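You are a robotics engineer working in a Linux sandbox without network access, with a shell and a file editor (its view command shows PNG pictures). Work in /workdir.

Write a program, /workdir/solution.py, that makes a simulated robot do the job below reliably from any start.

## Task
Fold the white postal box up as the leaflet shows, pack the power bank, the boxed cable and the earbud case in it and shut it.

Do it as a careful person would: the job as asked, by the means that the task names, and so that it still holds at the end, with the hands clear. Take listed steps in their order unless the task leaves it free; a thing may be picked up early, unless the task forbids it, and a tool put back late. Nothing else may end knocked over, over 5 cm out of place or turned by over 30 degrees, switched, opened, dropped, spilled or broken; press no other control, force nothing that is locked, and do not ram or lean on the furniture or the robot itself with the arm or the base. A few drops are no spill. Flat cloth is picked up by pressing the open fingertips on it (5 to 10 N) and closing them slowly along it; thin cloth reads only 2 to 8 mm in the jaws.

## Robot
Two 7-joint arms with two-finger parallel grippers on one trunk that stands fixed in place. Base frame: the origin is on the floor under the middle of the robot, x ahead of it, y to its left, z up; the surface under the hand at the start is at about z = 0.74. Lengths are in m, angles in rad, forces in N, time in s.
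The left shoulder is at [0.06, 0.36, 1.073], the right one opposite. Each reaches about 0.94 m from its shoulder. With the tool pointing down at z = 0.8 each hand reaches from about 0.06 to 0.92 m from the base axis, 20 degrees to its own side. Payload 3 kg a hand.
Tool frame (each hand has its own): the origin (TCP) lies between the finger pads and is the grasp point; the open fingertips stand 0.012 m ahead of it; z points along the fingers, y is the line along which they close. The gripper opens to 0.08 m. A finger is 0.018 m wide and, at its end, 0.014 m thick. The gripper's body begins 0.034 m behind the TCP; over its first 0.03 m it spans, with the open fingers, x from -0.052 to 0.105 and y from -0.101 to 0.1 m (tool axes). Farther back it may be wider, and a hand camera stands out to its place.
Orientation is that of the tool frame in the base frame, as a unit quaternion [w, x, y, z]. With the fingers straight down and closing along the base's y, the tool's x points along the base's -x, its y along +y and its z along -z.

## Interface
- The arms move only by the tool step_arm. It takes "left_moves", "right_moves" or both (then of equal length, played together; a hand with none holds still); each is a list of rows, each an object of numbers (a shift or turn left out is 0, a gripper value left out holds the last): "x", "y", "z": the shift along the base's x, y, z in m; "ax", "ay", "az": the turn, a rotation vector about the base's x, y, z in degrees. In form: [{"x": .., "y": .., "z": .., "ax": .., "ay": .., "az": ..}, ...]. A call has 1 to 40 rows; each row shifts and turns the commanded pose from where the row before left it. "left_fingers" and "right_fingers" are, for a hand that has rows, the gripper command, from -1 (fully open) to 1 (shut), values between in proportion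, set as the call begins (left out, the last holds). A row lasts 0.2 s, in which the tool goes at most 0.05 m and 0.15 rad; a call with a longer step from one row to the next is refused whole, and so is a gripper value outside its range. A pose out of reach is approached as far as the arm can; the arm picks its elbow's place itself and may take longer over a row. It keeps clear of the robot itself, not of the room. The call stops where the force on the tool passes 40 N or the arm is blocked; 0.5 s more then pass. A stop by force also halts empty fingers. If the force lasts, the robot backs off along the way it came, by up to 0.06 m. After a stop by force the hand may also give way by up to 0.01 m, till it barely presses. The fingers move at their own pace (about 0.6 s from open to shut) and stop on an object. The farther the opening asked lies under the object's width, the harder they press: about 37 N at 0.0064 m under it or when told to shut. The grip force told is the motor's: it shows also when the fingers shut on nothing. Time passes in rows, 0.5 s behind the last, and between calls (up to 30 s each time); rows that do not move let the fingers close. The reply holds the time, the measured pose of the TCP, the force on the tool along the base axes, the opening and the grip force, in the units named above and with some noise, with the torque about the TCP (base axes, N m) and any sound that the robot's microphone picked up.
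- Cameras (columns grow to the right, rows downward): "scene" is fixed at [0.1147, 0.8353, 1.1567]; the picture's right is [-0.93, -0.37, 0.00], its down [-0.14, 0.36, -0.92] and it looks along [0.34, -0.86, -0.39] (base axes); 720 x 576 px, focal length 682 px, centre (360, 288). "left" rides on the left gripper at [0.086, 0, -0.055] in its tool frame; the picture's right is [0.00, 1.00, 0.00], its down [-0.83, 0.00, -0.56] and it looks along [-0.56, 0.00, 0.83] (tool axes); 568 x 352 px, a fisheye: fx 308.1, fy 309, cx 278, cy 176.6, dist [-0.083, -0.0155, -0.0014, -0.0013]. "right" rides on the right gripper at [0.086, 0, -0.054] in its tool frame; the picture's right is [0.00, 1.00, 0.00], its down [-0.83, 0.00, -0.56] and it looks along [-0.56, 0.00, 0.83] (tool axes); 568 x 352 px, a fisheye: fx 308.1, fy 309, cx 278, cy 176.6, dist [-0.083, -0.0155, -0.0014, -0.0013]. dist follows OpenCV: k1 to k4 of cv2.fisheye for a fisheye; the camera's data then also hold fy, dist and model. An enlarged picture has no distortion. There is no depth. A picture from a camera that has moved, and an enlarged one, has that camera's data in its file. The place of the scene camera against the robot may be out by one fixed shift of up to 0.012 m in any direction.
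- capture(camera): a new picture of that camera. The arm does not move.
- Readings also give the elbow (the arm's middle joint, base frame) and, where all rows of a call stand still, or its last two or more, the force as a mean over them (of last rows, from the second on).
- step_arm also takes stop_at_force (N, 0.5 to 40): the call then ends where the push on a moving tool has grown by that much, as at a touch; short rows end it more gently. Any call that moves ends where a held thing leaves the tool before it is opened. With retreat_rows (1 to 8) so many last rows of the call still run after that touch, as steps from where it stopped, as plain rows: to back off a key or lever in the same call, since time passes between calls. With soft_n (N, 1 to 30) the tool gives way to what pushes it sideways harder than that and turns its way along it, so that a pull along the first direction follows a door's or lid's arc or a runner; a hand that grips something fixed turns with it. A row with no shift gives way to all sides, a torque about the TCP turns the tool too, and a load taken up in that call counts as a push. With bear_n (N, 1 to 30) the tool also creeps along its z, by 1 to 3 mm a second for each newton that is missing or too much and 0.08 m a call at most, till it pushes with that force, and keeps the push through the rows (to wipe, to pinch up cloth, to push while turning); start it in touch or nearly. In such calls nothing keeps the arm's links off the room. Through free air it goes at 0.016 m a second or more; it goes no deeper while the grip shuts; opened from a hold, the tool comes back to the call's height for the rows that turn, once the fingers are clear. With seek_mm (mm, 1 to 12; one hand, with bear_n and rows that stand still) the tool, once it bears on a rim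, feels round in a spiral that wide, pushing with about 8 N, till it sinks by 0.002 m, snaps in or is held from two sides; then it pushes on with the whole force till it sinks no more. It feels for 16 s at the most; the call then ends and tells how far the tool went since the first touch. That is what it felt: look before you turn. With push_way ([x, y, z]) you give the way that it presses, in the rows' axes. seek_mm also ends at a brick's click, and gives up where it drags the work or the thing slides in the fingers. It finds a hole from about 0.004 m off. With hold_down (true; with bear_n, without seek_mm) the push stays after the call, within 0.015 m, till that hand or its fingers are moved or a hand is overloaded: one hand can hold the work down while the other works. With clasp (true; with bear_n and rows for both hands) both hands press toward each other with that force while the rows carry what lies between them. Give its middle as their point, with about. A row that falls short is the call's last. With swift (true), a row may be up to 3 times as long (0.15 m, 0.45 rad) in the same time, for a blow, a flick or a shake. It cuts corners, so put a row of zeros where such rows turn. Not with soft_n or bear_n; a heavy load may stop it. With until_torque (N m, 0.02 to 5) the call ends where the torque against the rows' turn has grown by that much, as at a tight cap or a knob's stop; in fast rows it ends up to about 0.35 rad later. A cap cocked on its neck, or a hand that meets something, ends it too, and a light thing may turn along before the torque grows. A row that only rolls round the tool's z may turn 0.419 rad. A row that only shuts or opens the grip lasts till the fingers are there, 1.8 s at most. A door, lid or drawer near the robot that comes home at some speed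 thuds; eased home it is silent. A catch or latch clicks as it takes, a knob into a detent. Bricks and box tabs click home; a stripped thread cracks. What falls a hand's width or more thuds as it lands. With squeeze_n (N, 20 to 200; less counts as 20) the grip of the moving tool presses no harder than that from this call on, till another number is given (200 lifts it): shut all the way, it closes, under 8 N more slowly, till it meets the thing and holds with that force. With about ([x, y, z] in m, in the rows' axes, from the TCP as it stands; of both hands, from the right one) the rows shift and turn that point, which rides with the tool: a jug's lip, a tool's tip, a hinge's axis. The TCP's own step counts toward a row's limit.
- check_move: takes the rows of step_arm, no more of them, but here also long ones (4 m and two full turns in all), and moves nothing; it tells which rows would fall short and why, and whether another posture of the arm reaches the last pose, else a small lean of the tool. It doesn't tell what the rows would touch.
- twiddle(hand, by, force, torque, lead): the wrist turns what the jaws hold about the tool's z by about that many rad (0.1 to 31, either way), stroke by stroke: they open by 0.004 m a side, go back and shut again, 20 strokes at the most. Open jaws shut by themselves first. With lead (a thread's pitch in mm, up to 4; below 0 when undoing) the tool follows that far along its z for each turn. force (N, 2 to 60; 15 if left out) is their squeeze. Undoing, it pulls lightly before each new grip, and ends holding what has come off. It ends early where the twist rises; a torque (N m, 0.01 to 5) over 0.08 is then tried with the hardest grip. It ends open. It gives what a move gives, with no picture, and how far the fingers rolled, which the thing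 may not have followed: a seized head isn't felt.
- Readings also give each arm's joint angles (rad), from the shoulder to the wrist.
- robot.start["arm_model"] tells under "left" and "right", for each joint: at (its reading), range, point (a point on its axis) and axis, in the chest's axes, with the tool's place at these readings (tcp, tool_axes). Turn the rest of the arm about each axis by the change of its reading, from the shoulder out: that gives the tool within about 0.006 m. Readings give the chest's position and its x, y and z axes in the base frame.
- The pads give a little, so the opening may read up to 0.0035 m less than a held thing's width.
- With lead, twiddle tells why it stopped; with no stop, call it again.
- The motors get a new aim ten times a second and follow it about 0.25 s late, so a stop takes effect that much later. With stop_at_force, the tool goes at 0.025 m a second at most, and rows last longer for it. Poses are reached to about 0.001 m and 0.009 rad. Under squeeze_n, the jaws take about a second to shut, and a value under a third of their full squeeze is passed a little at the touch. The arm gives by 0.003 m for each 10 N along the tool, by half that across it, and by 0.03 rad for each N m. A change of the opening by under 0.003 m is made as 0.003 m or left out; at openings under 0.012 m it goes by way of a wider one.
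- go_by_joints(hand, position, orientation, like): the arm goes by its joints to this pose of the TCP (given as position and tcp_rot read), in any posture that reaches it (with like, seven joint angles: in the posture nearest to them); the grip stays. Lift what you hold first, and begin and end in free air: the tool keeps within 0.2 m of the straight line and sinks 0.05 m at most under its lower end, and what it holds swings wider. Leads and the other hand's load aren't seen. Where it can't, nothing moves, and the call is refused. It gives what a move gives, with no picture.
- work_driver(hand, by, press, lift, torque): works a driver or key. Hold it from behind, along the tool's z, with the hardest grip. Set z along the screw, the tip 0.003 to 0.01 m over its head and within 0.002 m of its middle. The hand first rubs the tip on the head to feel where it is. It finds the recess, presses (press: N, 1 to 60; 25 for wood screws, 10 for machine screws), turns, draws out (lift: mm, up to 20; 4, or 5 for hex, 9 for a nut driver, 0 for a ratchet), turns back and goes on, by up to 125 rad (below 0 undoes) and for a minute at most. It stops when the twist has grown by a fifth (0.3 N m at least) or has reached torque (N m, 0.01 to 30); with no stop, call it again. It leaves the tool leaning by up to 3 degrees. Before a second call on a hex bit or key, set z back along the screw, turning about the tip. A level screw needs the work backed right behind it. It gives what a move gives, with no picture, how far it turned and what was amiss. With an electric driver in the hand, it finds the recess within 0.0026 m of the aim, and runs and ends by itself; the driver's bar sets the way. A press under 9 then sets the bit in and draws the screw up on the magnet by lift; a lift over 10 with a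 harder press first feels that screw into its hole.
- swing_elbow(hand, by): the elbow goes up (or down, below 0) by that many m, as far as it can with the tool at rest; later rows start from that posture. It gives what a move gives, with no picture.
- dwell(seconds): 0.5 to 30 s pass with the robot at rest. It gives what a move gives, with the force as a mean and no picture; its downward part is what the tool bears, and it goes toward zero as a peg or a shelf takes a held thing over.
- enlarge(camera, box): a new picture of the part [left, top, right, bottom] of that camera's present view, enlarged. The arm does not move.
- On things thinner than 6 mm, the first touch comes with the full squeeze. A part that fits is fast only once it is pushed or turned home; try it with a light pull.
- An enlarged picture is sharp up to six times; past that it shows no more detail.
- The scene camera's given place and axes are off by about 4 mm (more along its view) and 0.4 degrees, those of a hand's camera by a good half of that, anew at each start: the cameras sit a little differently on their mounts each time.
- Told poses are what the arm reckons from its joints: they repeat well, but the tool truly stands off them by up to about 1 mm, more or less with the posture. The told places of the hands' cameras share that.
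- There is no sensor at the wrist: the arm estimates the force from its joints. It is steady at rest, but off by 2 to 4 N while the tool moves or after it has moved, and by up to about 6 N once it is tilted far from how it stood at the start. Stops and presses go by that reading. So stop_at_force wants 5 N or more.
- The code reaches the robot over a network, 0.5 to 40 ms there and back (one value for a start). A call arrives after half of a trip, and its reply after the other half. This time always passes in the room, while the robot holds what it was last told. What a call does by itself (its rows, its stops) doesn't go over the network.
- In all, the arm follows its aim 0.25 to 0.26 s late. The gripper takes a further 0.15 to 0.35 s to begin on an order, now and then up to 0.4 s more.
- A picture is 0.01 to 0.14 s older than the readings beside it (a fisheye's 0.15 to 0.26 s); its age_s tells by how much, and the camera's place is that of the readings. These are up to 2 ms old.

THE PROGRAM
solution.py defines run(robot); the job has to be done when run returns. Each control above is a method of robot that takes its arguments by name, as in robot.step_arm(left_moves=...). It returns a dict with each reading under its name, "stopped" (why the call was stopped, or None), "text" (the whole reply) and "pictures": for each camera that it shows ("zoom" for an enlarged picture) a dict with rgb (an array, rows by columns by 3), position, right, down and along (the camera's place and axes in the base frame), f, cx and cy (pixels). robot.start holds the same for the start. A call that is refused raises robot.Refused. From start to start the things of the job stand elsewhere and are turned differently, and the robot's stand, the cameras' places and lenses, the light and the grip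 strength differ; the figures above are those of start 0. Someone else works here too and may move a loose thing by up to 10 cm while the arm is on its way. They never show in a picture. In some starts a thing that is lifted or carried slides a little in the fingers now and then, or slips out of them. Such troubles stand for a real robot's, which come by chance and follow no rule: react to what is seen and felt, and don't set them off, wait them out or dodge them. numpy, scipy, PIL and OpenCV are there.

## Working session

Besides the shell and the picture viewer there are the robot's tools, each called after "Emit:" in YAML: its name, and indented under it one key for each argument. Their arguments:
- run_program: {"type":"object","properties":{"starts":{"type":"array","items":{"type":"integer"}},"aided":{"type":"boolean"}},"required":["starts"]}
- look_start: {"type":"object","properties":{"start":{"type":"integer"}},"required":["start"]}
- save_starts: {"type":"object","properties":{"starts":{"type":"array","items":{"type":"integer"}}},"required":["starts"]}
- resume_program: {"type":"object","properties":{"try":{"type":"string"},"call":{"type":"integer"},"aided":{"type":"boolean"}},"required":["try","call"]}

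Start 0 reads:
clock: 0.0
left_position: [0.6413, 0.1544, 1.032]
left_tcp_rot: [0.001, 0.001, 1.0, 0.0]
left_force: [0.0, 0.0, 0.0]
left_wrist_torque: [0.0, 0.0, 0.0]
left_opening: 0.0802
left_grasp_force: 0.0
left_joint angles: [0.276, 0.239, 0.07, 1.859, -0.019, 1.042, 0.353]
left_elbow: [0.2069, 0.312, 1.3601]
right_position: [0.4261, -0.2868, 0.9893]
right_tcp_rot: [-0.001, -0.001, 1.0, 0.0]
right_force: [0.0, 0.0, 0.0]
right_wrist_torque: [0.0, 0.0, 0.0]
right_opening: 0.0802
right_grasp_force: 0.0
right_joint angles: [0.099, -0.421, 0.101, 2.733, 0.056, 0.829, 0.154]
right_elbow: [0.0048, -0.3571, 1.395]
chest position: [-0.0001, -0.0001, 1.073]
chest axes: [[1.0, 0.0004, 0.0], [-0.0004, 1.0, 0.0], [0.0, 0.0, 1.0]]
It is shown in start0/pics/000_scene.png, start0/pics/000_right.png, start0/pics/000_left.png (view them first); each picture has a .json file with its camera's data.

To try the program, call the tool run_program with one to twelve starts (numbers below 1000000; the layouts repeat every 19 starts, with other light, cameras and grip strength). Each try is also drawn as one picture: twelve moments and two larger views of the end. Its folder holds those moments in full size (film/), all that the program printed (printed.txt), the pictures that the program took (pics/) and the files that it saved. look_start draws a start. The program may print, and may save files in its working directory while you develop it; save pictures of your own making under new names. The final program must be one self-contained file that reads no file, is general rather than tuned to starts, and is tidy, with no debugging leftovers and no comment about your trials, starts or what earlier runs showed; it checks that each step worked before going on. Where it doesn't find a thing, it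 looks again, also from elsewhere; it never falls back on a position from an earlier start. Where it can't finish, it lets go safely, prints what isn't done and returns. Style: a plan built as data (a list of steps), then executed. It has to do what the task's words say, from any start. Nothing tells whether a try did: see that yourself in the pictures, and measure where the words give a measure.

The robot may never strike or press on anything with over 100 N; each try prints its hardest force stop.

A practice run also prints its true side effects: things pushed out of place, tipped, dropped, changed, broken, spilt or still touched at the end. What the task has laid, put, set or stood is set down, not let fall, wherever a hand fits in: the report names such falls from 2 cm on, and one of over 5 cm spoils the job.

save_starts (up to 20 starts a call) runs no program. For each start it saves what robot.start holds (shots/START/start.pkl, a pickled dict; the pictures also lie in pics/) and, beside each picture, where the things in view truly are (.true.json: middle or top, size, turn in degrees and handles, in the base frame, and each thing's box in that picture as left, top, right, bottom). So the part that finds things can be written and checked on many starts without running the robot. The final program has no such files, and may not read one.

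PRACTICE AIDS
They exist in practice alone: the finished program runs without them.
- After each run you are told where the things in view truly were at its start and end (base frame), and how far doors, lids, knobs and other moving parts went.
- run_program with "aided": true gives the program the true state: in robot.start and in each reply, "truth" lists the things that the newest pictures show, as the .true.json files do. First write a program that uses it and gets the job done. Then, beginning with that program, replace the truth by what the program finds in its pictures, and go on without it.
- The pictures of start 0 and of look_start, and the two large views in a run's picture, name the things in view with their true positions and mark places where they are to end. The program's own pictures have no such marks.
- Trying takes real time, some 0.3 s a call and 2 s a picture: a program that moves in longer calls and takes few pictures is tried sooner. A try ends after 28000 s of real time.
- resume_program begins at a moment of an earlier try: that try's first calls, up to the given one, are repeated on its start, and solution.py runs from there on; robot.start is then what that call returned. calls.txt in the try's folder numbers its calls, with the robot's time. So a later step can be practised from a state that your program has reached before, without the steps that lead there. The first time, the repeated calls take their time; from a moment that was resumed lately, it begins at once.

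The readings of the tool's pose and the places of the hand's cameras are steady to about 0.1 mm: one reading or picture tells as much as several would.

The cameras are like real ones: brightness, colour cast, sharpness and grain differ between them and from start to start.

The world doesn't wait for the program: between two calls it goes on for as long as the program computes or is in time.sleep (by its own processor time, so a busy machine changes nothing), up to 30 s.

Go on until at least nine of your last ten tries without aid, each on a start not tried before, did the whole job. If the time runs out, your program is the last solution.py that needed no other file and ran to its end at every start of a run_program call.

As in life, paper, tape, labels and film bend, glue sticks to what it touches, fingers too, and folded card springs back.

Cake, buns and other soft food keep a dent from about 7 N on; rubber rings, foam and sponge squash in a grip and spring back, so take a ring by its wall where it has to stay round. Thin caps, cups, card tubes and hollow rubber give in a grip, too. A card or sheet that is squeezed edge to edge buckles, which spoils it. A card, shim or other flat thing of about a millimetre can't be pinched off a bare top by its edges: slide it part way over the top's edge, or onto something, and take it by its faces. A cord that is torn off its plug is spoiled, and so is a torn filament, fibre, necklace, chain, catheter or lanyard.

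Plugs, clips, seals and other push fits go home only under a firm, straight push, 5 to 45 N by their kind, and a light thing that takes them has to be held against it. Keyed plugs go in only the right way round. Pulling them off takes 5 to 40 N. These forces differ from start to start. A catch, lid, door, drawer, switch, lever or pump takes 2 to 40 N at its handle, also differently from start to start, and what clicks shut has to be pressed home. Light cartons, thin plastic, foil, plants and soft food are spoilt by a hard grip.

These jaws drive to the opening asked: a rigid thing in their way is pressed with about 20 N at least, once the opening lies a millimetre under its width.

```bash
cd /workdir; ls -laR . | head -50; cat start0/pics/*.json; nproc; free -g; python3 -V
```

```text
.:
total 16
drwxr-xr-x  4 agent agent 4096 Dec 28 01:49 .
drwxr-xr-x 22 root  root  4096 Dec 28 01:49 ..
drwxr-xr-x  2 agent agent 4096 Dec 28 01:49 pics
drwxr-xr-x  3 agent agent 4096 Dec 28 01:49 start0

./pics:
total 8
drwxr-xr-x 2 agent agent 4096 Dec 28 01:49 .
drwxr-xr-x 4 agent agent 4096 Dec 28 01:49 ..

./start0:
total 12
drwxr-xr-x 3 agent agent 4096 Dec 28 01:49 .
drwxr-xr-x 4 agent agent 4096 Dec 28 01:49 ..
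drwxr-xr-x 2 agent agent 4096 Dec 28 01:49 pics

./start0/pics:
total 1220
drwxr-xr-x 2 agent agent   4096 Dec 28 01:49 .
drwxr-xr-x 3 agent agent   4096 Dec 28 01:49 ..
-rw-r--r-- 1 agent agent    275 Jan  1  1970 000_left.json
-rw-r--r-- 1 agent agent 304296 Jan  1  1970 000_left.png
-rw-r--r-- 1 agent agent    273 Jan  1  1970 000_right.json
-rw-r--r-- 1 agent agent 322660 Jan  1  1970 000_right.png
-rw-r--r-- 1 agent agent    199 Jan  1  1970 000_scene.json
-rw-r--r-- 1 agent agent 594914 Jan  1  1970 000_scene.png
{"position": [0.5551, 0.1542, 1.0859], "right": [0.0008, 1.0, -0.0003], "down": [0.8268, -0.0005, 0.5625], "along": [0.5625, -0.0007, -0.8268], "f": 308.1, "cx": 278.0, "cy": 176.6, "fy": 309.0, "dist": [-0.083, -0.0155, -0.0014, -0.0013], "model": "fisheye", "age_s": 0.217}{"position": [0.3409, -0.2859, 1.0441], "right": [-0.0009, 1.0, -0.0004], "down": [0.8282, 0.001, 0.5604], "along": [0.5604, 0.0003, -0.8282], "f": 308.1, "cx": 278.0, "cy": 176.6, "fy": 309.0, "dist": [-0.083, -0.0155, -0.0014, -0.0013], "model": "fisheye", "age_s": 0.18}{"position": [0.1147, 0.8353, 1.1567], "right": [-0.9303, -0.3668, 0.0], "down": [-0.1428, 0.3623, -0.9211], "along": [0.3379, -0.8569, -0.3894], "f": 682.3, "cx": 360.0, "cy": 288.0, "age_s": 0.024}2
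               total        used        free      shared  buff/cache   available
Mem:               3           0           3           0           0           3
Swap:              0           0           0
Python 3.13.15
```

View /workdir/start0/pics/000_scene.png

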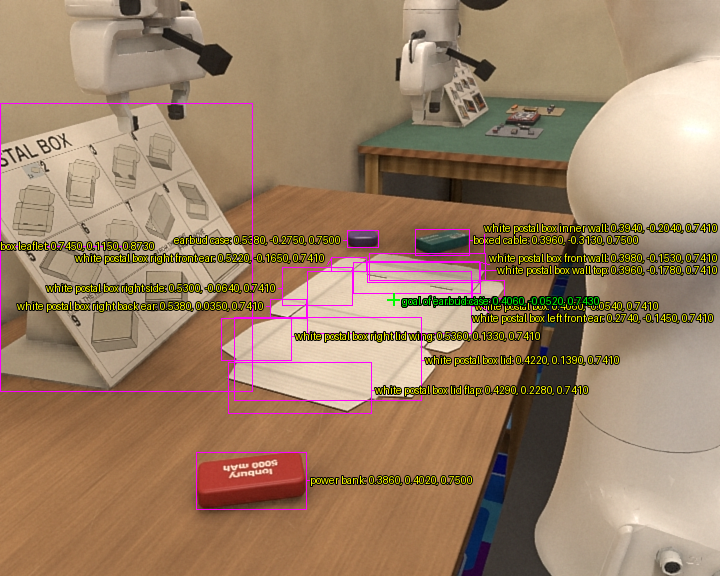

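View /workdir/start0/pics/000_left.png

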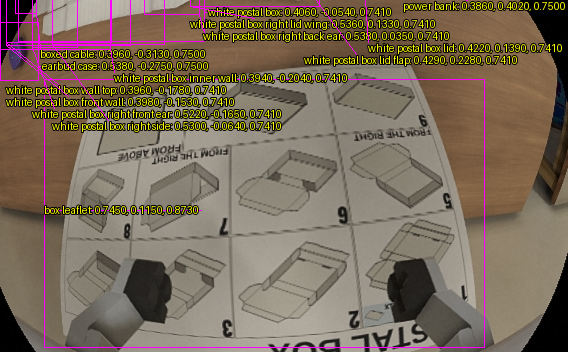

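View /workdir/start0/pics/000_right.png

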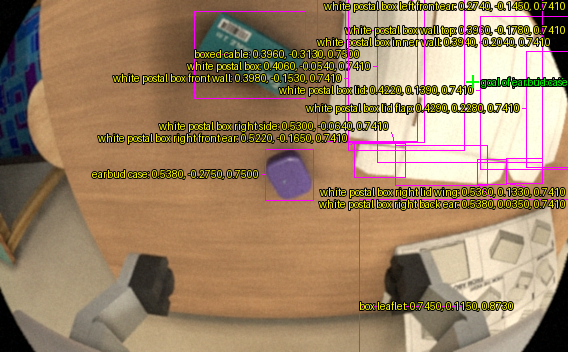

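Emit:
save_starts:
  starts: [0,1,2,3,4,5,6,7,8,9,10,11,12,13,14,15,16,17,18]

```text
shots/0: start.pkl, pics/000_scene.true.json, pics/000_right.true.json, pics/000_left.true.json
shots/1: start.pkl, pics/000_scene.true.json, pics/000_right.true.json, pics/000_left.true.json
shots/2: start.pkl, pics/000_scene.true.json, pics/000_right.true.json, pics/000_left.true.json
shots/3: start.pkl, pics/000_scene.true.json, pics/000_right.true.json, pics/000_left.true.json
shots/4: start.pkl, pics/000_scene.true.json, pics/000_right.true.json, pics/000_left.true.json
shots/5: start.pkl, pics/000_scene.true.json, pics/000_right.true.json, pics/000_left.true.json
shots/6: start.pkl, pics/000_scene.true.json, pics/000_right.true.json, pics/000_left.true.json
shots/7: start.pkl, pics/000_scene.true.json, pics/000_right.true.json, pics/000_left.true.json
shots/8: start.pkl, pics/000_scene.true.json, pics/000_right.true.json, pics/000_left.true.json
shots/9: start.pkl, pics/000_scene.true.json, pics/000_right.true.json, pics/000_left.true.json
shots/10: start.pkl, pics/000_scene.true.json, pics/000_right.true.json, pics/000_left.true.json
shots/11: start.pkl, pics/000_scene.true.json, pics/000_right.true.json, pics/000_left.true.json
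shots/12: start.pkl, pics/000_scene.true.json, pics/000_right.true.json, pics/000_left.true.json
shots/13: start.pkl, pics/000_scene.true.json, pics/000_right.true.json, pics/000_left.true.json
shots/14: start.pkl, pics/000_scene.true.json, pics/000_right.true.json, pics/000_left.true.json
shots/15: start.pkl, pics/000_scene.true.json, pics/000_right.true.json, pics/000_left.true.json
shots/16: start.pkl, pics/000_scene.true.json, pics/000_right.true.json, pics/000_left.true.json
shots/17: start.pkl, pics/000_scene.true.json, pics/000_right.true.json, pics/000_left.true.json
shots/18: start.pkl, pics/000_scene.true.json, pics/000_right.true.json, pics/000_left.true.json
```

```bash
cd /workdir; ls -R shots/0; python3 -c "
import json
d=json.load(open('shots/0/pics/000_scene.true.json'))
print(type(d))
for x in (d if isinstance(d,list) else d.items()): print(x)
"; python3 -c "
import pickle
d=pickle.load(open('shots/0/start.pkl','rb'))
for k,v in d.items():
    if k!='pictures': print(k,':',v)
print({k:{a:(b if a!='rgb' else b.shape) for a,b in v.items()} for k,v in d['pictures'].items()})
"; pip list 2>/dev/null
```

```text
shots/0:
pics
start.pkl

shots/0/pics:
000_left.json
000_left.png
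000_left.true.json
000_right.json
000_right.png
000_right.true.json
000_scene.json
000_scene.png
000_scene.true.json
<class 'dict'>
('time_s', 0.0)
('things', [{'name': 'white postal box', 'centre': [0.406, -0.054, 0.741], 'size': [0.203, 0.153, 0.003], 'yaw': -5.0, 'tilt': 0, 'foot_top_z': [0.74, 0.743], 'box': [307, 271, 471, 333]}, {'name': 'power bank', 'centre': [0.386, 0.402, 0.75], 'size': [0.098, 0.046, 0.021], 'yaw': 32.0, 'tilt': 0, 'foot_top_z': [0.74, 0.761], 'box': [196, 452, 306, 509]}, {'name': 'white postal box inside', 'top': [0.406, -0.052, 0.743], 'size': [0.176, 0.116], 'yaw': -5.0}, {'name': 'boxed cable', 'centre': [0.396, -0.313, 0.75], 'size': [0.092, 0.044, 0.02], 'yaw': -123.0, 'tilt': 0, 'foot_top_z': [0.74, 0.76], 'box': [415, 229, 469, 255]}, {'name': 'earbud case', 'centre': [0.538, -0.275, 0.75], 'size': [0.056, 0.044, 0.021], 'yaw': 25.0, 'tilt': 0, 'foot_top_z': [0.74, 0.761], 'box': [347, 230, 378, 247]}, {'name': 'box leaflet', 'centre': [0.745, 0.115, 0.873], 'size': [0.42, 0.193, 0.265], 'yaw': -83.0, 'tilt': 0, 'foot_top_z': [0.74, 1.005], 'box': [0, 103, 252, 391]}, {'name': 'white postal box inner wall', 'centre': [0.394, -0.204, 0.741], 'handles': [[0.393, -0.218, 0.741]], 'moves': 'turns', 'axis': [-1.0, 0.08, 0.0], 'pivot': [0.396, -0.182, 0.741], 'now': 0.0, 'shut_open': [90.0, 0.0], 'box': [369, 253, 485, 280]}, {'name': 'white postal box wall top', 'centre': [0.396, -0.178, 0.741], 'moves': 'turns', 'axis': [-1.0, 0.08, 0.0], 'pivot': [0.396, -0.175, 0.741], 'now': -0.0, 'shut_open': [90.0, 0.0], 'box': [367, 261, 479, 282]}, {'name': 'white postal box front wall', 'centre': [0.398, -0.153, 0.741], 'moves': 'turns', 'axis': [-1.0, 0.08, 0.0], 'pivot': [0.4, -0.13, 0.741], 'now': -0.0, 'shut_open': [90.0, 0.0], 'box': [353, 262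, 480, 293]}, {'name': 'white postal box right front ear', 'centre': [0.522, -0.165, 0.741], 'handles': [[0.516, -0.187, 0.741]], 'moves': 'turns', 'axis': [-1.0, 0.08, 0.0], 'pivot': [0.525, -0.137, 0.741], 'now': -0.0, 'shut_open': [90.0, 0.0], 'box': [331, 257, 366, 271]}, {'name': 'white postal box right lid wing', 'centre': [0.536, 0.133, 0.741], 'handles': [[0.549, 0.142, 0.741]], 'moves': 'turns', 'axis': [-0.08, -1.0, 0.0], 'pivot': [0.519, 0.131, 0.741], 'now': 0.0, 'shut_open': [90.0, 0.0], 'box': [221, 318, 291, 360]}, {'name': 'white postal box left front ear', 'centre': [0.274, -0.145, 0.741], 'handles': [[0.282, -0.168, 0.741]], 'moves': 'turns', 'axis': [-1.0, 0.08, 0.0], 'pivot': [0.276, -0.117, 0.741], 'now': -0.0, 'shut_open': [90.0, 0.0], 'box': [472, 280, 504, 298]}, {'name': 'white postal box right back ear', 'centre': [0.538, 0.035, 0.741], 'handles': [[0.535, 0.054, 0.741]], 'moves': 'turns', 'axis': [1.0, -0.08, 0.0], 'pivot': [0.537, 0.009, 0.741], 'now': 0.0, 'shut_open': [90.0, 0.0], 'box': [270, 299, 306, 318]}, {'name': 'white postal box right side', 'centre': [0.53, -0.064, 0.741], 'moves': 'turns', 'axis': [-0.08, -1.0, 0.0], 'pivot': [0.508, -0.062, 0.741], 'now': 0.0, 'shut_open': [90.0, 0.0], 'box': [282, 267, 352, 305]}, {'name': 'white postal box lid', 'centre': [0.422, 0.139, 0.741], 'moves': 'turns', 'axis': [1.0, -0.08, 0.0], 'pivot': [0.416, 0.067, 0.741], 'now': 0.0, 'shut_open': [90.0, 0.0], 'box': [234, 317, 421, 400]}, {'name': 'white postal box lid flap', 'centre': [0.429, 0.228, 0.741], 'handles': [[0.43, 0.239, 0.741]], 'moves': 'turns', 'axis': [1.0, -0.08, 0.0], 'pivot': [0.428, 0.21, 0.741], 'now': 0.0, 'shut_open': [90.0, 0.0], 'box': [228, 362, 371, 413]}])
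stopped : None
text : clock: 0.0
left_position: [0.6413, 0.1544, 1.032]
left_tcp_rot: [0.001, 0.001, 1.0, 0.0]
left_force: [0.0, 0.0, 0.0]
left_wrist_torque: [0.0, 0.0, 0.0]
left_opening: 0.0802
left_grasp_force: 0.0
left_joint angles: [0.276, 0.239, 0.07, 1.859, -0.019, 1.042, 0.353]
left_elbow: [0.2069, 0.312, 1.3601]
right_position: [0.4261, -0.2868, 0.9893]
right_tcp_rot: [-0.001, -0.001, 1.0, 0.0]
right_force: [0.0, 0.0, 0.0]
right_wrist_torque: [0.0, 0.0, 0.0]
right_opening: 0.0802
right_grasp_force: 0.0
right_joint angles: [0.099, -0.421, 0.101, 2.733, 0.056, 0.829, 0.154]
right_elbow: [0.0048, -0.3571, 1.395]
chest position: [-0.0001, -0.0001, 1.073]
chest axes: [[1.0, 0.0004, 0.0], [-0.0004, 1.0, 0.0], [0.0, 0.0, 1.0]]
clock : 0.0
left_position : [0.6413, 0.1544, 1.032]
left_tcp_rot : [0.001, 0.001, 1.0, 0.0]
left_force : [0.0, 0.0, 0.0]
left_wrist_torque : [0.0, 0.0, 0.0]
left_opening : 0.0802
left_grasp_force : 0.0
left_joint angles : [0.276, 0.239, 0.07, 1.859, -0.019, 1.042, 0.353]
left_elbow : [0.2069, 0.312, 1.3601]
right_position : [0.4261, -0.2868, 0.9893]
right_tcp_rot : [-0.001, -0.001, 1.0, 0.0]
right_force : [0.0, 0.0, 0.0]
right_wrist_torque : [0.0, 0.0, 0.0]
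right_opening : 0.0802
right_grasp_force : 0.0
right_joint angles : [0.099, -0.421, 0.101, 2.733, 0.056, 0.829, 0.154]
right_elbow : [0.0048, -0.3571, 1.395]
chest position : [-0.0001, -0.0001, 1.073]
chest axes : [[1.0, 0.0004, 0.0], [-0.0004, 1.0, 0.0], [0.0, 0.0, 1.0]]
arm_model : {'left': {'at': [0.27524, 0.23946, 0.07034, 1.8586, -0.01937, 1.04266, 0.35186], 'range': [[-2.86234, 2.86234], [-1.72788, 1.72788], [-2.86234, 2.86234], [0.10472, 3.03687], [-2.86234, 2.86234], [-0.57596, 3.12414], [-3.64774, 2.07694]], 'point': [[0.06, 0.36, 0.0], [0.06, 0.36, 0.0], [0.1321, 0.3396, 0.307], [0.2075, 0.3123, 0.2875], [0.5584, 0.1846, 0.1658], [0.5584, 0.1846, 0.1658], [0.6411, 0.1541, 0.0589]], 'axis': [[0.0, 0.0, -1.0], [0.2718, 0.9623, 0.0], [-0.2283, 0.0645, -0.9715], [0.3369, 0.9414, -0.0167], [-0.8111, 0.2992, 0.5026], [0.3461, 0.9382, 0.0001], [-0.0014, 0.0004, 1.0]], 'slides': [False, False, False, False, False, False, False], 'tcp': [0.6413, 0.154, -0.0411], 'tool_axes': [[-1.0, 0.0016, -0.0015], [0.0016, 1.0, -0.0004], [0.0014, -0.0004, -1.0]]}, 'right': {'at': [0.10001, -0.42115, 0.1014, 2.73284, 0.05603, 0.82973, 0.15411], 'range': [[-2.86234, 2.86234], [-1.72788, 1.72788], [-2.86234, 2.86234], [0.10472, 3.03687], [-2.86234, 2.86234], [-0.57596, 3.12414], [-3.64774, 2.07694]], 'point': [[0.06, -0.36, 0.0], [0.06, -0.36, 0.0], [-0.0685, -0.3729, 0.2884], [0.0052, -0.3571, 0.3219], [0.3391, -0.3004, 0.1232], [0.3391, -0.3004, 0.1232], [0.426, -0.2869, 0.0161]], 'axis': [[0.0, 0.0, 1.0], [-0.0998, 0.995, 0.0], [-0.4068, -0.0408, 0.9126], [-0.1912, 0.9807, -0.0414], [0.7283, 0.1135, -0.6758], [-0.154, 0.9881, 0.0], [-0.0009, -0.0002, -1.0]], 'slides': [False, False, False, False, False, False, False], 'tcp': [0.4259, -0.2869, -0.0839], 'tool_axes': [[-1.0, -0.0005, 0.0009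], [-0.0005, 1.0, -0.0002], [-0.0009, -0.0002, -1.0]]}}
{'scene': {'position': array([0.1147, 0.8353, 1.1567]), 'right': array([-0.9303, -0.3668,  0.    ]), 'down': array([-0.1428,  0.3623, -0.9211]), 'along': array([ 0.3379, -0.8569, -0.3894]), 'f': 682.3, 'cx': 360.0, 'cy': 288.0, 'age_s': 0.024, 'rgb': (576, 720, 3)}, 'right': {'position': array([ 0.3409, -0.2859,  1.0441]), 'right': array([-9.e-04,  1.e+00, -4.e-04]), 'down': array([0.8282, 0.001 , 0.5604]), 'along': array([ 5.604e-01,  3.000e-04, -8.282e-01]), 'f': 308.1, 'cx': 278.0, 'cy': 176.6, 'fy': 309.0, 'dist': array([-0.083 , -0.0155, -0.0014, -0.0013]), 'model': 'fisheye', 'age_s': 0.18, 'rgb': (352, 568, 3)}, 'left': {'position': array([0.5551, 0.1542, 1.0859]), 'right': array([ 8.e-04,  1.e+00, -3.e-04]), 'down': array([ 8.268e-01, -5.000e-04,  5.625e-01]), 'along': array([ 5.625e-01, -7.000e-04, -8.268e-01]), 'f': 308.1, 'cx': 278.0, 'cy': 176.6, 'fy': 309.0, 'dist': array([-0.083 , -0.0155, -0.0014, -0.0013]), 'model': 'fisheye', 'age_s': 0.217, 'rgb': (352, 568, 3)}}
```

```bash
cd /workdir; cat > summ.py <<'E'
import json,pickle
for s in range(19):
    th={}
    for c in ['scene','left','right']:
        d=json.load(open(f'shots/{s}/pics/000_{c}.true.json'))
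        for t in d['things']: th[t['name']]=t
    st=pickle.load(open(f'shots/{s}/start.pkl','rb'))
    print('---',s,'L',st['left_position'],'R',st['right_position'],'cam',st['pictures']['scene']['position'],st['chest position'])
    for n in ['white postal box','white postal box inside','power bank','boxed cable','earbud case','box leaflet']:
        t=th.get(n)
        if t: print('  ',n,t.get('centre',t.get('top')),t['size'],t['yaw'])
        else: print('  ',n,None)
    print('   others',[n.replace('white postal box ','') for n in th if n not in ['white postal box','white postal box inside','power bank','boxed cable','earbud case','box leaflet']])
E
python3 summ.py
python3 -c "
from PIL import Image
W=Image.new('RGB',(4*480,5*384))
for s in range(19):
    W.paste(Image.open(f'shots/{s}/pics/000_scene.png').resize((480,384)),((s%4)*480,(s//4)*384))
W.save('pics/all_scene.png')
"
```

```text
--- 0 L [0.6413, 0.1544, 1.032] R [0.4261, -0.2868, 0.9893] cam [0.1147 0.8353 1.1567] [-0.0001, -0.0001, 1.073]
   white postal box [0.406, -0.054, 0.741] [0.203, 0.153, 0.003] -5.0
   white postal box inside [0.406, -0.052, 0.743] [0.176, 0.116] -5.0
   power bank [0.386, 0.402, 0.75] [0.098, 0.046, 0.021] 32.0
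   boxed cable [0.396, -0.313, 0.75] [0.092, 0.044, 0.02] -123.0
   earbud case [0.538, -0.275, 0.75] [0.056, 0.044, 0.021] 25.0
   box leaflet [0.745, 0.115, 0.873] [0.42, 0.193, 0.265] -83.0
   others ['inner wall', 'wall top', 'front wall', 'right front ear', 'right lid wing', 'left front ear', 'right back ear', 'right side', 'lid', 'lid flap']
--- 1 L [0.5379, 0.2526, 1.0054] R [0.4979, -0.1929, 1.0719] cam [ 0.2707 -0.7355  1.2138] [-0.0001, 0.0, 1.0729]
   white postal box [0.493, 0.02, 0.741] [0.203, 0.153, 0.003] -6.0
   white postal box inside [0.493, 0.021, 0.743] [0.176, 0.116] -6.0
   power bank [0.368, 0.373, 0.75] [0.098, 0.046, 0.021] -45.0
   boxed cable [0.436, -0.239, 0.75] [0.092, 0.044, 0.02] -109.0
   earbud case [0.62, -0.185, 0.75] [0.056, 0.044, 0.021] 48.0
   box leaflet [0.815, 0.132, 0.873] [0.42, 0.193, 0.265] -88.0
   others ['lid', 'lid flap', 'right lid wing', 'back wall', 'left lid wing', 'right back ear', 'left back ear', 'inner wall', 'wall top', 'front wall']
--- 2 L [0.5625, 0.1713, 1.0296] R [0.4366, -0.3173, 1.0607] cam [-0.1158  1.0849  1.1396] [0.0001, -0.0, 1.073]
   white postal box [0.521, -0.053, 0.741] [0.203, 0.153, 0.003] 4.0
   white postal box inside [0.521, -0.051, 0.743] [0.176, 0.116] 4.0
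   power bank [0.603, 0.345, 0.75] [0.098, 0.046, 0.021] 82.0
   boxed cable [0.55, -0.329, 0.75] [0.092, 0.044, 0.02] 144.0
   earbud case [0.416, -0.316, 0.75] [0.056, 0.044, 0.021] 2.0
   box leaflet [0.806, 0.161, 0.873] [0.42, 0.193, 0.265] -96.0
   others ['right lid wing', 'lid', 'lid flap', 'back wall', 'right back ear', 'left lid wing', 'inner wall', 'left front ear', 'wall top', 'left back ear']
--- 3 L [0.5077, 0.2271, 1.0489] R [0.6056, -0.2117, 1.0129] cam [0.3912 0.9243 1.1872] [0.0, -0.0001, 1.0727]
   white postal box [0.712, 0.056, 0.741] [0.203, 0.153, 0.003] 6.0
   white postal box inside [0.712, 0.058, 0.743] [0.176, 0.116] 6.0
   power bank [0.613, 0.446, 0.75] [0.098, 0.046, 0.021] -58.0
   boxed cable [0.597, -0.212, 0.75] [0.092, 0.044, 0.02] -9.0
   earbud case [0.697, -0.446, 0.75] [0.056, 0.044, 0.021] 52.0
   box leaflet None
   others ['left front ear', 'left lid wing', 'inner wall', 'left back ear', 'wall top', 'front wall', 'lid', 'left side', 'lid flap', 'back wall', 'right front ear']
--- 4 L [0.5465, 0.0964, 0.9866] R [0.5331, -0.3895, 0.9968] cam [ 0.0327 -0.8287  1.1344] [0.0001, -0.0, 1.0731]
   white postal box [0.508, -0.058, 0.741] [0.203, 0.153, 0.003] -4.0
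   white postal box inside [0.508, -0.056, 0.743] [0.176, 0.116] -4.0
   power bank [0.319, 0.298, 0.75] [0.098, 0.046, 0.021] -126.0
   boxed cable [0.41, -0.375, 0.75] [0.092, 0.044, 0.02] 168.0
   earbud case [0.602, -0.356, 0.75] [0.056, 0.044, 0.021] 168.0
   box leaflet [0.781, 0.005, 0.873] [0.42, 0.193, 0.265] -85.0
   others ['lid', 'back wall', 'right lid wing', 'right back ear', 'lid flap', 'left lid wing', 'left back ear', 'right side', 'inner wall', 'left side']
--- 5 L [0.6253, 0.2556, 0.9898] R [0.5397, -0.202, 0.9783] cam [-0.041   1.5445  1.5705] [0.0001, 0.0, 1.0729]
   white postal box [0.451, 0.046, 0.741] [0.203, 0.153, 0.003] 2.0
   white postal box inside [0.451, 0.047, 0.743] [0.176, 0.116] 2.0
   power bank [0.5, 0.49, 0.75] [0.098, 0.046, 0.021] 94.0
   boxed cable [0.575, -0.237, 0.75] [0.092, 0.044, 0.02] 54.0
   earbud case [0.457, -0.36, 0.75] [0.056, 0.044, 0.021] -166.0
   box leaflet [0.844, 0.251, 0.873] [0.42, 0.193, 0.265] -95.0
   others ['right lid wing', 'inner wall', 'right back ear', 'wall top', 'right front ear', 'front wall', 'lid', 'lid flap', 'back wall', 'right side']
--- 6 L [0.5043, 0.2073, 1.0574] R [0.4816, -0.188, 1.0701] cam [ 0.1548 -0.7356  1.2823] [-0.0002, 0.0, 1.0731]
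   white postal box [0.443, 0.074, 0.741] [0.203, 0.153, 0.003] -156.0
   white postal box inside [0.444, 0.073, 0.743] [0.176, 0.116] -156.0
   power bank [0.431, 0.498, 0.75] [0.098, 0.046, 0.021] 36.0
   boxed cable [0.379, -0.307, 0.75] [0.092, 0.044, 0.02] -146.0
   earbud case [0.526, -0.323, 0.75] [0.056, 0.044, 0.021] -118.0
   box leaflet None
   others ['left front ear', 'left side', 'front wall', 'wall top', 'right lid wing', 'lid flap', 'inner wall', 'lid', 'right back ear', 'back wall', 'left back ear']
--- 7 L [0.5261, 0.2834, 1.0479] R [0.5796, -0.2436, 1.0021] cam [ 0.2898 -0.803   1.0514] [0.0001, 0.0, 1.073]
   white postal box [0.511, 0.1, 0.741] [0.203, 0.153, 0.003] 178.0
   white postal box inside [0.511, 0.098, 0.743] [0.176, 0.116] 178.0
   power bank [0.564, 0.424, 0.75] [0.098, 0.046, 0.021] -126.0
   boxed cable [0.449, -0.3, 0.75] [0.092, 0.044, 0.02] -57.0
   earbud case [0.679, -0.266, 0.75] [0.056, 0.044, 0.021] -43.0
   box leaflet None
   others ['lid flap', 'left lid wing', 'inner wall', 'lid', 'wall top', 'front wall', 'left front ear', 'right front ear', 'right lid wing', 'left back ear', 'back wall']
--- 8 L [0.5211, 0.0197, 1.0554] R [0.3934, -0.3925, 1.0637] cam [ 0.2476 -0.9864  1.204 ] [0.0003, -0.0, 1.073]
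   white postal box [0.392, -0.18, 0.741] [0.203, 0.153, 0.003] 4.0
   white postal box inside [0.392, -0.178, 0.743] [0.176, 0.116] 4.0
   power bank [0.452, 0.261, 0.75] [0.098, 0.046, 0.021] 130.0
   boxed cable [0.56, -0.39, 0.75] [0.092, 0.044, 0.02] -164.0
   earbud case [0.295, -0.456, 0.75] [0.056, 0.044, 0.021] 16.0
   box leaflet [0.769, -0.101, 0.873] [0.42, 0.193, 0.265] -84.0
   others ['right lid wing', 'right back ear', 'inner wall', 'wall top', 'front wall', 'lid', 'back wall', 'lid flap', 'left front ear', 'right front ear']
--- 9 L [0.5969, 0.2535, 1.0166] R [0.6359, -0.1729, 1.075] cam [0.0872 0.9231 1.2487] [0.0001, -0.0001, 1.073]
   white postal box [0.372, 0.027, 0.741] [0.203, 0.153, 0.003] -6.0
   white postal box inside [0.372, 0.029, 0.743] [0.176, 0.116] -6.0
   power bank [0.45, 0.487, 0.75] [0.098, 0.046, 0.021] 154.0
   boxed cable [0.369, -0.252, 0.75] [0.092, 0.044, 0.02] 57.0
   earbud case [0.249, -0.221, 0.75] [0.056, 0.044, 0.021] -21.0
   box leaflet [0.663, 0.137, 0.873] [0.42, 0.193, 0.265] -91.0
   others ['right lid wing', 'right back ear', 'lid flap', 'lid', 'back wall', 'right front ear', 'right side', 'left lid wing', 'inner wall', 'wall top']
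--- 10 L [0.5346, 0.0976, 0.9775] R [0.4928, -0.2793, 1.0078] cam [0.0654 0.7432 1.0759] [-0.0, -0.0001, 1.0731]
   white postal box [0.578, -0.024, 0.741] [0.203, 0.153, 0.003] -180.0
   white postal box inside [0.578, -0.026, 0.743] [0.176, 0.116] -180.0
   power bank [0.414, 0.298, 0.75] [0.098, 0.046, 0.021] -154.0
   boxed cable [0.432, -0.375, 0.75] [0.092, 0.044, 0.02] 64.0
   earbud case [0.571, -0.393, 0.75] [0.056, 0.044, 0.021] -80.0
   box leaflet None
   others ['wall top', 'front wall', 'inner wall', 'right front ear', 'right lid wing', 'right side', 'lid flap', 'lid', 'left front ear', 'right back ear', 'left side']
--- 11 L [0.6429, 0.114, 1.0754] R [0.4094, -0.343, 1.0689] cam [0.2105 0.8269 1.0678] [0.0002, 0.0, 1.073]
   white postal box [0.482, -0.078, 0.741] [0.203, 0.153, 0.003] 15.0
   white postal box inside [0.482, -0.076, 0.743] [0.176, 0.116] 15.0
   power bank [0.629, 0.319, 0.75] [0.098, 0.046, 0.021] 156.0
   boxed cable [0.615, -0.472, 0.75] [0.092, 0.044, 0.02] 83.0
   earbud case [0.481, -0.329, 0.75] [0.056, 0.044, 0.021] 66.0
   box leaflet [0.794, -0.172, 0.873] [0.42, 0.193, 0.265] -109.0
   others ['right back ear', 'right lid wing', 'left front ear', 'inner wall', 'right side', 'wall top', 'front wall', 'back wall', 'lid', 'left side']
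--- 12 L [0.4043, 0.0682, 1.074] R [0.4367, -0.2993, 1.0057] cam [ 0.3211 -0.912   1.1653] [0.0, 0.0001, 1.0731]
   white postal box [0.404, -0.066, 0.741] [0.203, 0.153, 0.003] 4.0
   white postal box inside [0.403, -0.065, 0.743] [0.176, 0.116] 4.0
   power bank [0.445, 0.389, 0.75] [0.098, 0.046, 0.021] 9.0
   boxed cable [0.44, -0.433, 0.75] [0.092, 0.044, 0.02] -31.0
   earbud case [0.521, -0.348, 0.75] [0.056, 0.044, 0.021] -4.0
   box leaflet None
   others ['inner wall', 'wall top', 'front wall', 'right front ear', 'left front ear', 'back wall', 'lid', 'right back ear', 'right lid wing', 'left back ear', 'left lid wing']
--- 13 L [0.4841, 0.1781, 1.0609] R [0.5677, -0.2038, 1.0423] cam [0.3452 0.8933 1.2261] [-0.0001, 0.0002, 1.0729]
   white postal box [0.534, 0.122, 0.741] [0.203, 0.153, 0.003] 170.0
   white postal box inside [0.534, 0.121, 0.743] [0.176, 0.116] 170.0
   power bank [0.437, 0.363, 0.75] [0.098, 0.046, 0.021] 92.0
   boxed cable [0.593, -0.359, 0.75] [0.092, 0.044, 0.02] -125.0
   earbud case [0.755, -0.167, 0.75] [0.056, 0.044, 0.021] 140.0
   box leaflet None
   others ['lid flap', 'left lid wing', 'front wall', 'right side', 'right front ear', 'wall top', 'lid', 'inner wall', 'back wall', 'right back ear', 'left side']
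--- 14 L [0.6213, 0.2534, 0.9773] R [0.6153, -0.2337, 1.0082] cam [0.2502 1.3014 1.2384] [0.0002, 0.0, 1.0731]
   white postal box [0.479, -0.002, 0.741] [0.203, 0.153, 0.003] 21.0
   white postal box inside [0.479, 0.0, 0.743] [0.176, 0.116] 21.0
   power bank [0.619, 0.498, 0.75] [0.098, 0.046, 0.021] -115.0
   boxed cable [0.415, -0.268, 0.75] [0.092, 0.044, 0.02] -88.0
   earbud case [0.592, -0.249, 0.75] [0.056, 0.044, 0.021] -175.0
   box leaflet [0.866, 0.166, 0.873] [0.42, 0.193, 0.265] -100.0
   others ['right lid wing', 'right back ear', 'inner wall', 'wall top', 'right side', 'front wall', 'right front ear', 'lid', 'back wall', 'lid flap']
--- 15 L [0.5799, 0.2731, 1.0749] R [0.5561, -0.2294, 0.9986] cam [ 0.3254 -0.8498  1.0931] [0.0001, 0.0002, 1.0729]
   white postal box [0.544, -0.011, 0.741] [0.203, 0.153, 0.003] 4.0
   white postal box inside [0.543, -0.01, 0.743] [0.176, 0.116] 4.0
   power bank [0.521, 0.378, 0.75] [0.098, 0.046, 0.021] -152.0
   boxed cable [0.563, -0.35, 0.75] [0.092, 0.044, 0.02] -99.0
   earbud case [0.727, -0.167, 0.75] [0.056, 0.044, 0.021] -80.0
   box leaflet None
   others ['inner wall', 'wall top', 'front wall', 'left front ear', 'right front ear', 'lid flap', 'right lid wing', 'lid', 'left side', 'right side', 'left lid wing']
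--- 16 L [0.5574, 0.1784, 0.9743] R [0.5768, -0.2726, 1.0139] cam [0.1888 0.7861 1.116 ] [0.0, -0.0, 1.073]
   white postal box [0.589, -0.004, 0.741] [0.203, 0.153, 0.003] 28.0
   white postal box inside [0.588, -0.003, 0.743] [0.176, 0.116] 28.0
   power bank [0.67, 0.338, 0.75] [0.098, 0.046, 0.021] 17.0
   boxed cable [0.667, -0.265, 0.75] [0.092, 0.044, 0.02] 6.0
   earbud case [0.818, -0.35, 0.75] [0.056, 0.044, 0.021] -12.0
   box leaflet None
   others ['right lid wing', 'lid', 'back wall', 'right back ear', 'lid flap', 'left lid wing', 'right side', 'left front ear', 'left back ear', 'inner wall', 'wall top']
--- 17 L [0.5733, 0.2538, 0.9878] R [0.5397, -0.2547, 1.0508] cam [ 0.0598 -0.7633  1.168 ] [-0.0001, -0.0001, 1.0729]
   white postal box [0.624, 0.084, 0.741] [0.203, 0.153, 0.003] 177.0
   white postal box inside [0.624, 0.082, 0.743] [0.176, 0.116] 177.0
   power bank [0.559, 0.386, 0.75] [0.098, 0.046, 0.021] 111.0
   boxed cable [0.49, -0.417, 0.75] [0.092, 0.044, 0.02] -48.0
   earbud case [0.524, -0.281, 0.75] [0.056, 0.044, 0.021] 26.0
   box leaflet None
   others ['inner wall', 'wall top', 'front wall', 'right front ear', 'right side', 'left front ear', 'lid flap', 'right lid wing', 'left side', 'lid', 'back wall']
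--- 18 L [0.4948, 0.1814, 1.0275] R [0.6065, -0.3235, 0.9936] cam [ 0.297  -1.1925  1.1725] [-0.0, -0.0, 1.073]
   white postal box [0.591, 0.091, 0.741] [0.203, 0.153, 0.003] -179.0
   white postal box inside [0.591, 0.09, 0.743] [0.176, 0.116] -179.0
   power bank [0.639, 0.38, 0.75] [0.098, 0.046, 0.021] -163.0
   boxed cable [0.703, -0.259, 0.75] [0.092, 0.044, 0.02] 172.0
   earbud case [0.545, -0.275, 0.75] [0.056, 0.044, 0.021] 137.0
   box leaflet None
   others ['lid flap', 'right front ear', 'front wall', 'right side', 'wall top', 'inner wall', 'lid', 'right back ear', 'left lid wing', 'right lid wing', 'back wall']
```

View /workdir/pics/all_scene.png

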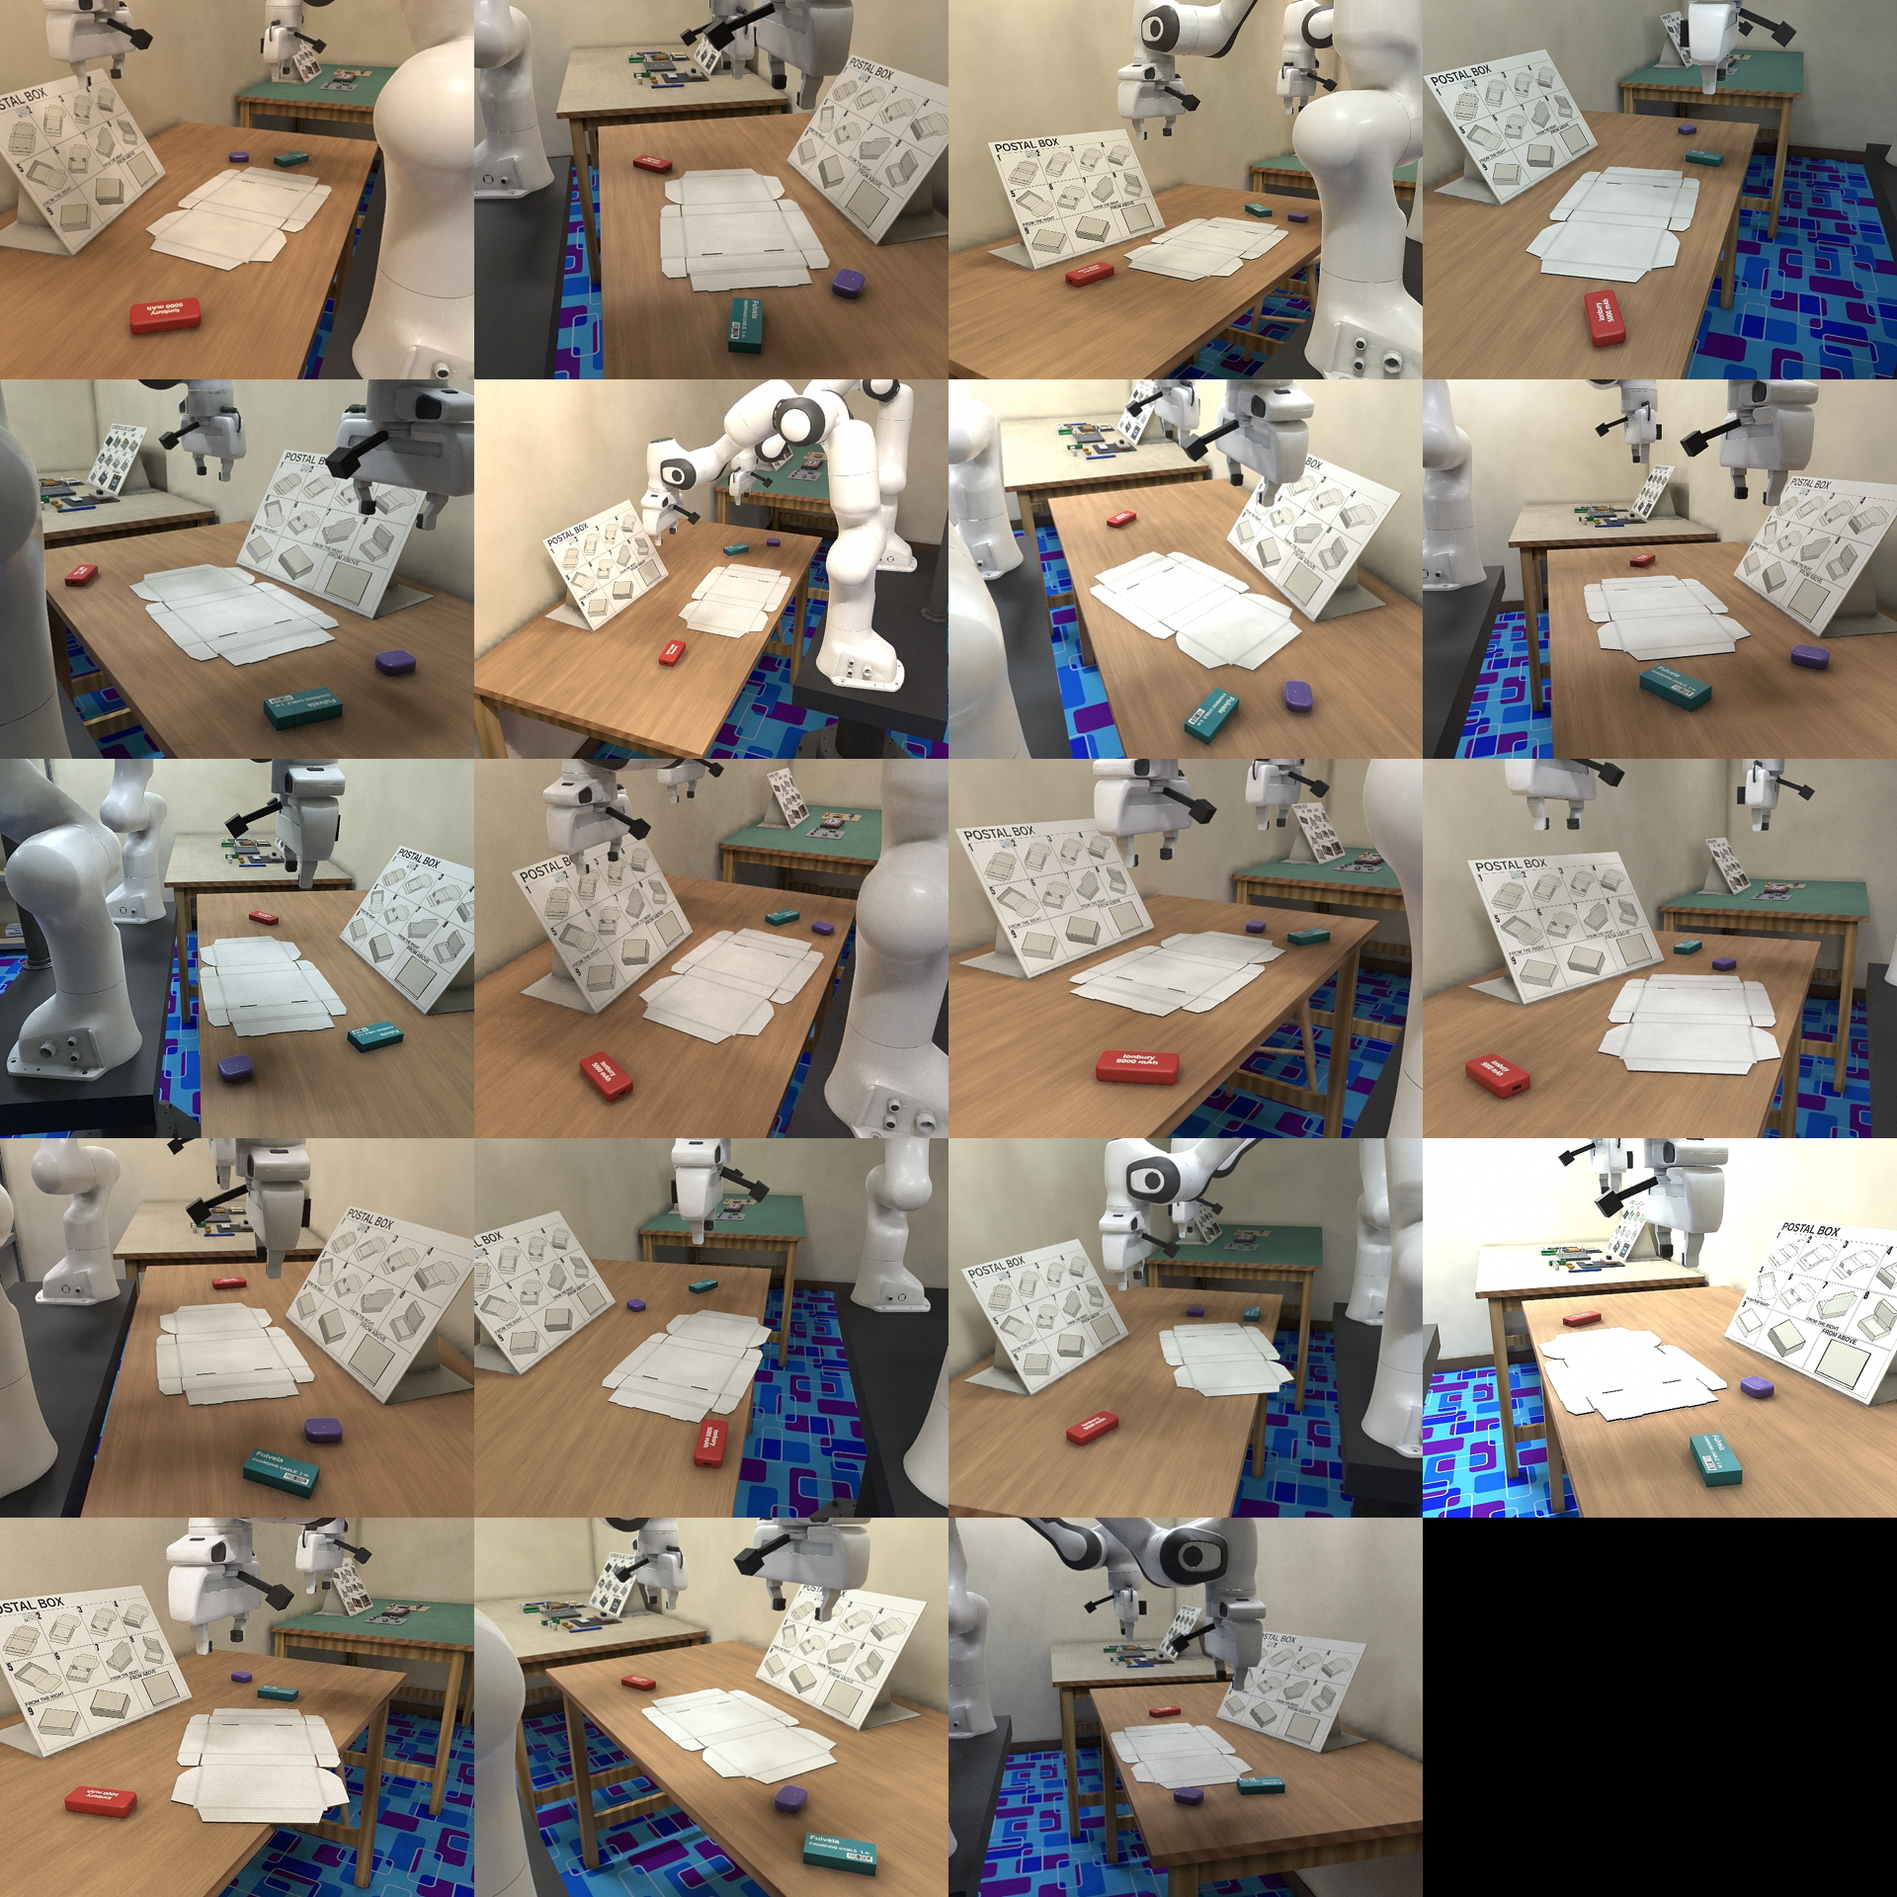

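```bash
cd /workdir; cat > solution.py <<'E'
import numpy as np
from PIL import Image
def run(robot):
    def sv(r,n,c='zoom'):
        Image.fromarray(r['pictures'][c]['rgb']).save(n+'.png')
        print(n,r['pictures'][c]['rgb'].shape, r['text'][:300])
    print([k for k in dir(robot) if not k.startswith('_')])
    for t in robot.start.get('truth',[]): print(t)
    sv(robot.enlarge(camera='scene',box=[10,180,260,420]),'leaf')
    for i,b in enumerate([[15,200,135,296],[120,190,240,286],[30,270,150,366],[130,250,250,346],[50,330,170,426],[140,310,260,406]]):
        sv(robot.enlarge(camera='scene',box=b),'leaf%d'%i)
    sv(robot.enlarge(camera='scene',box=[220,310,500,450]),'blank')
E
```

```text
(no output)
```

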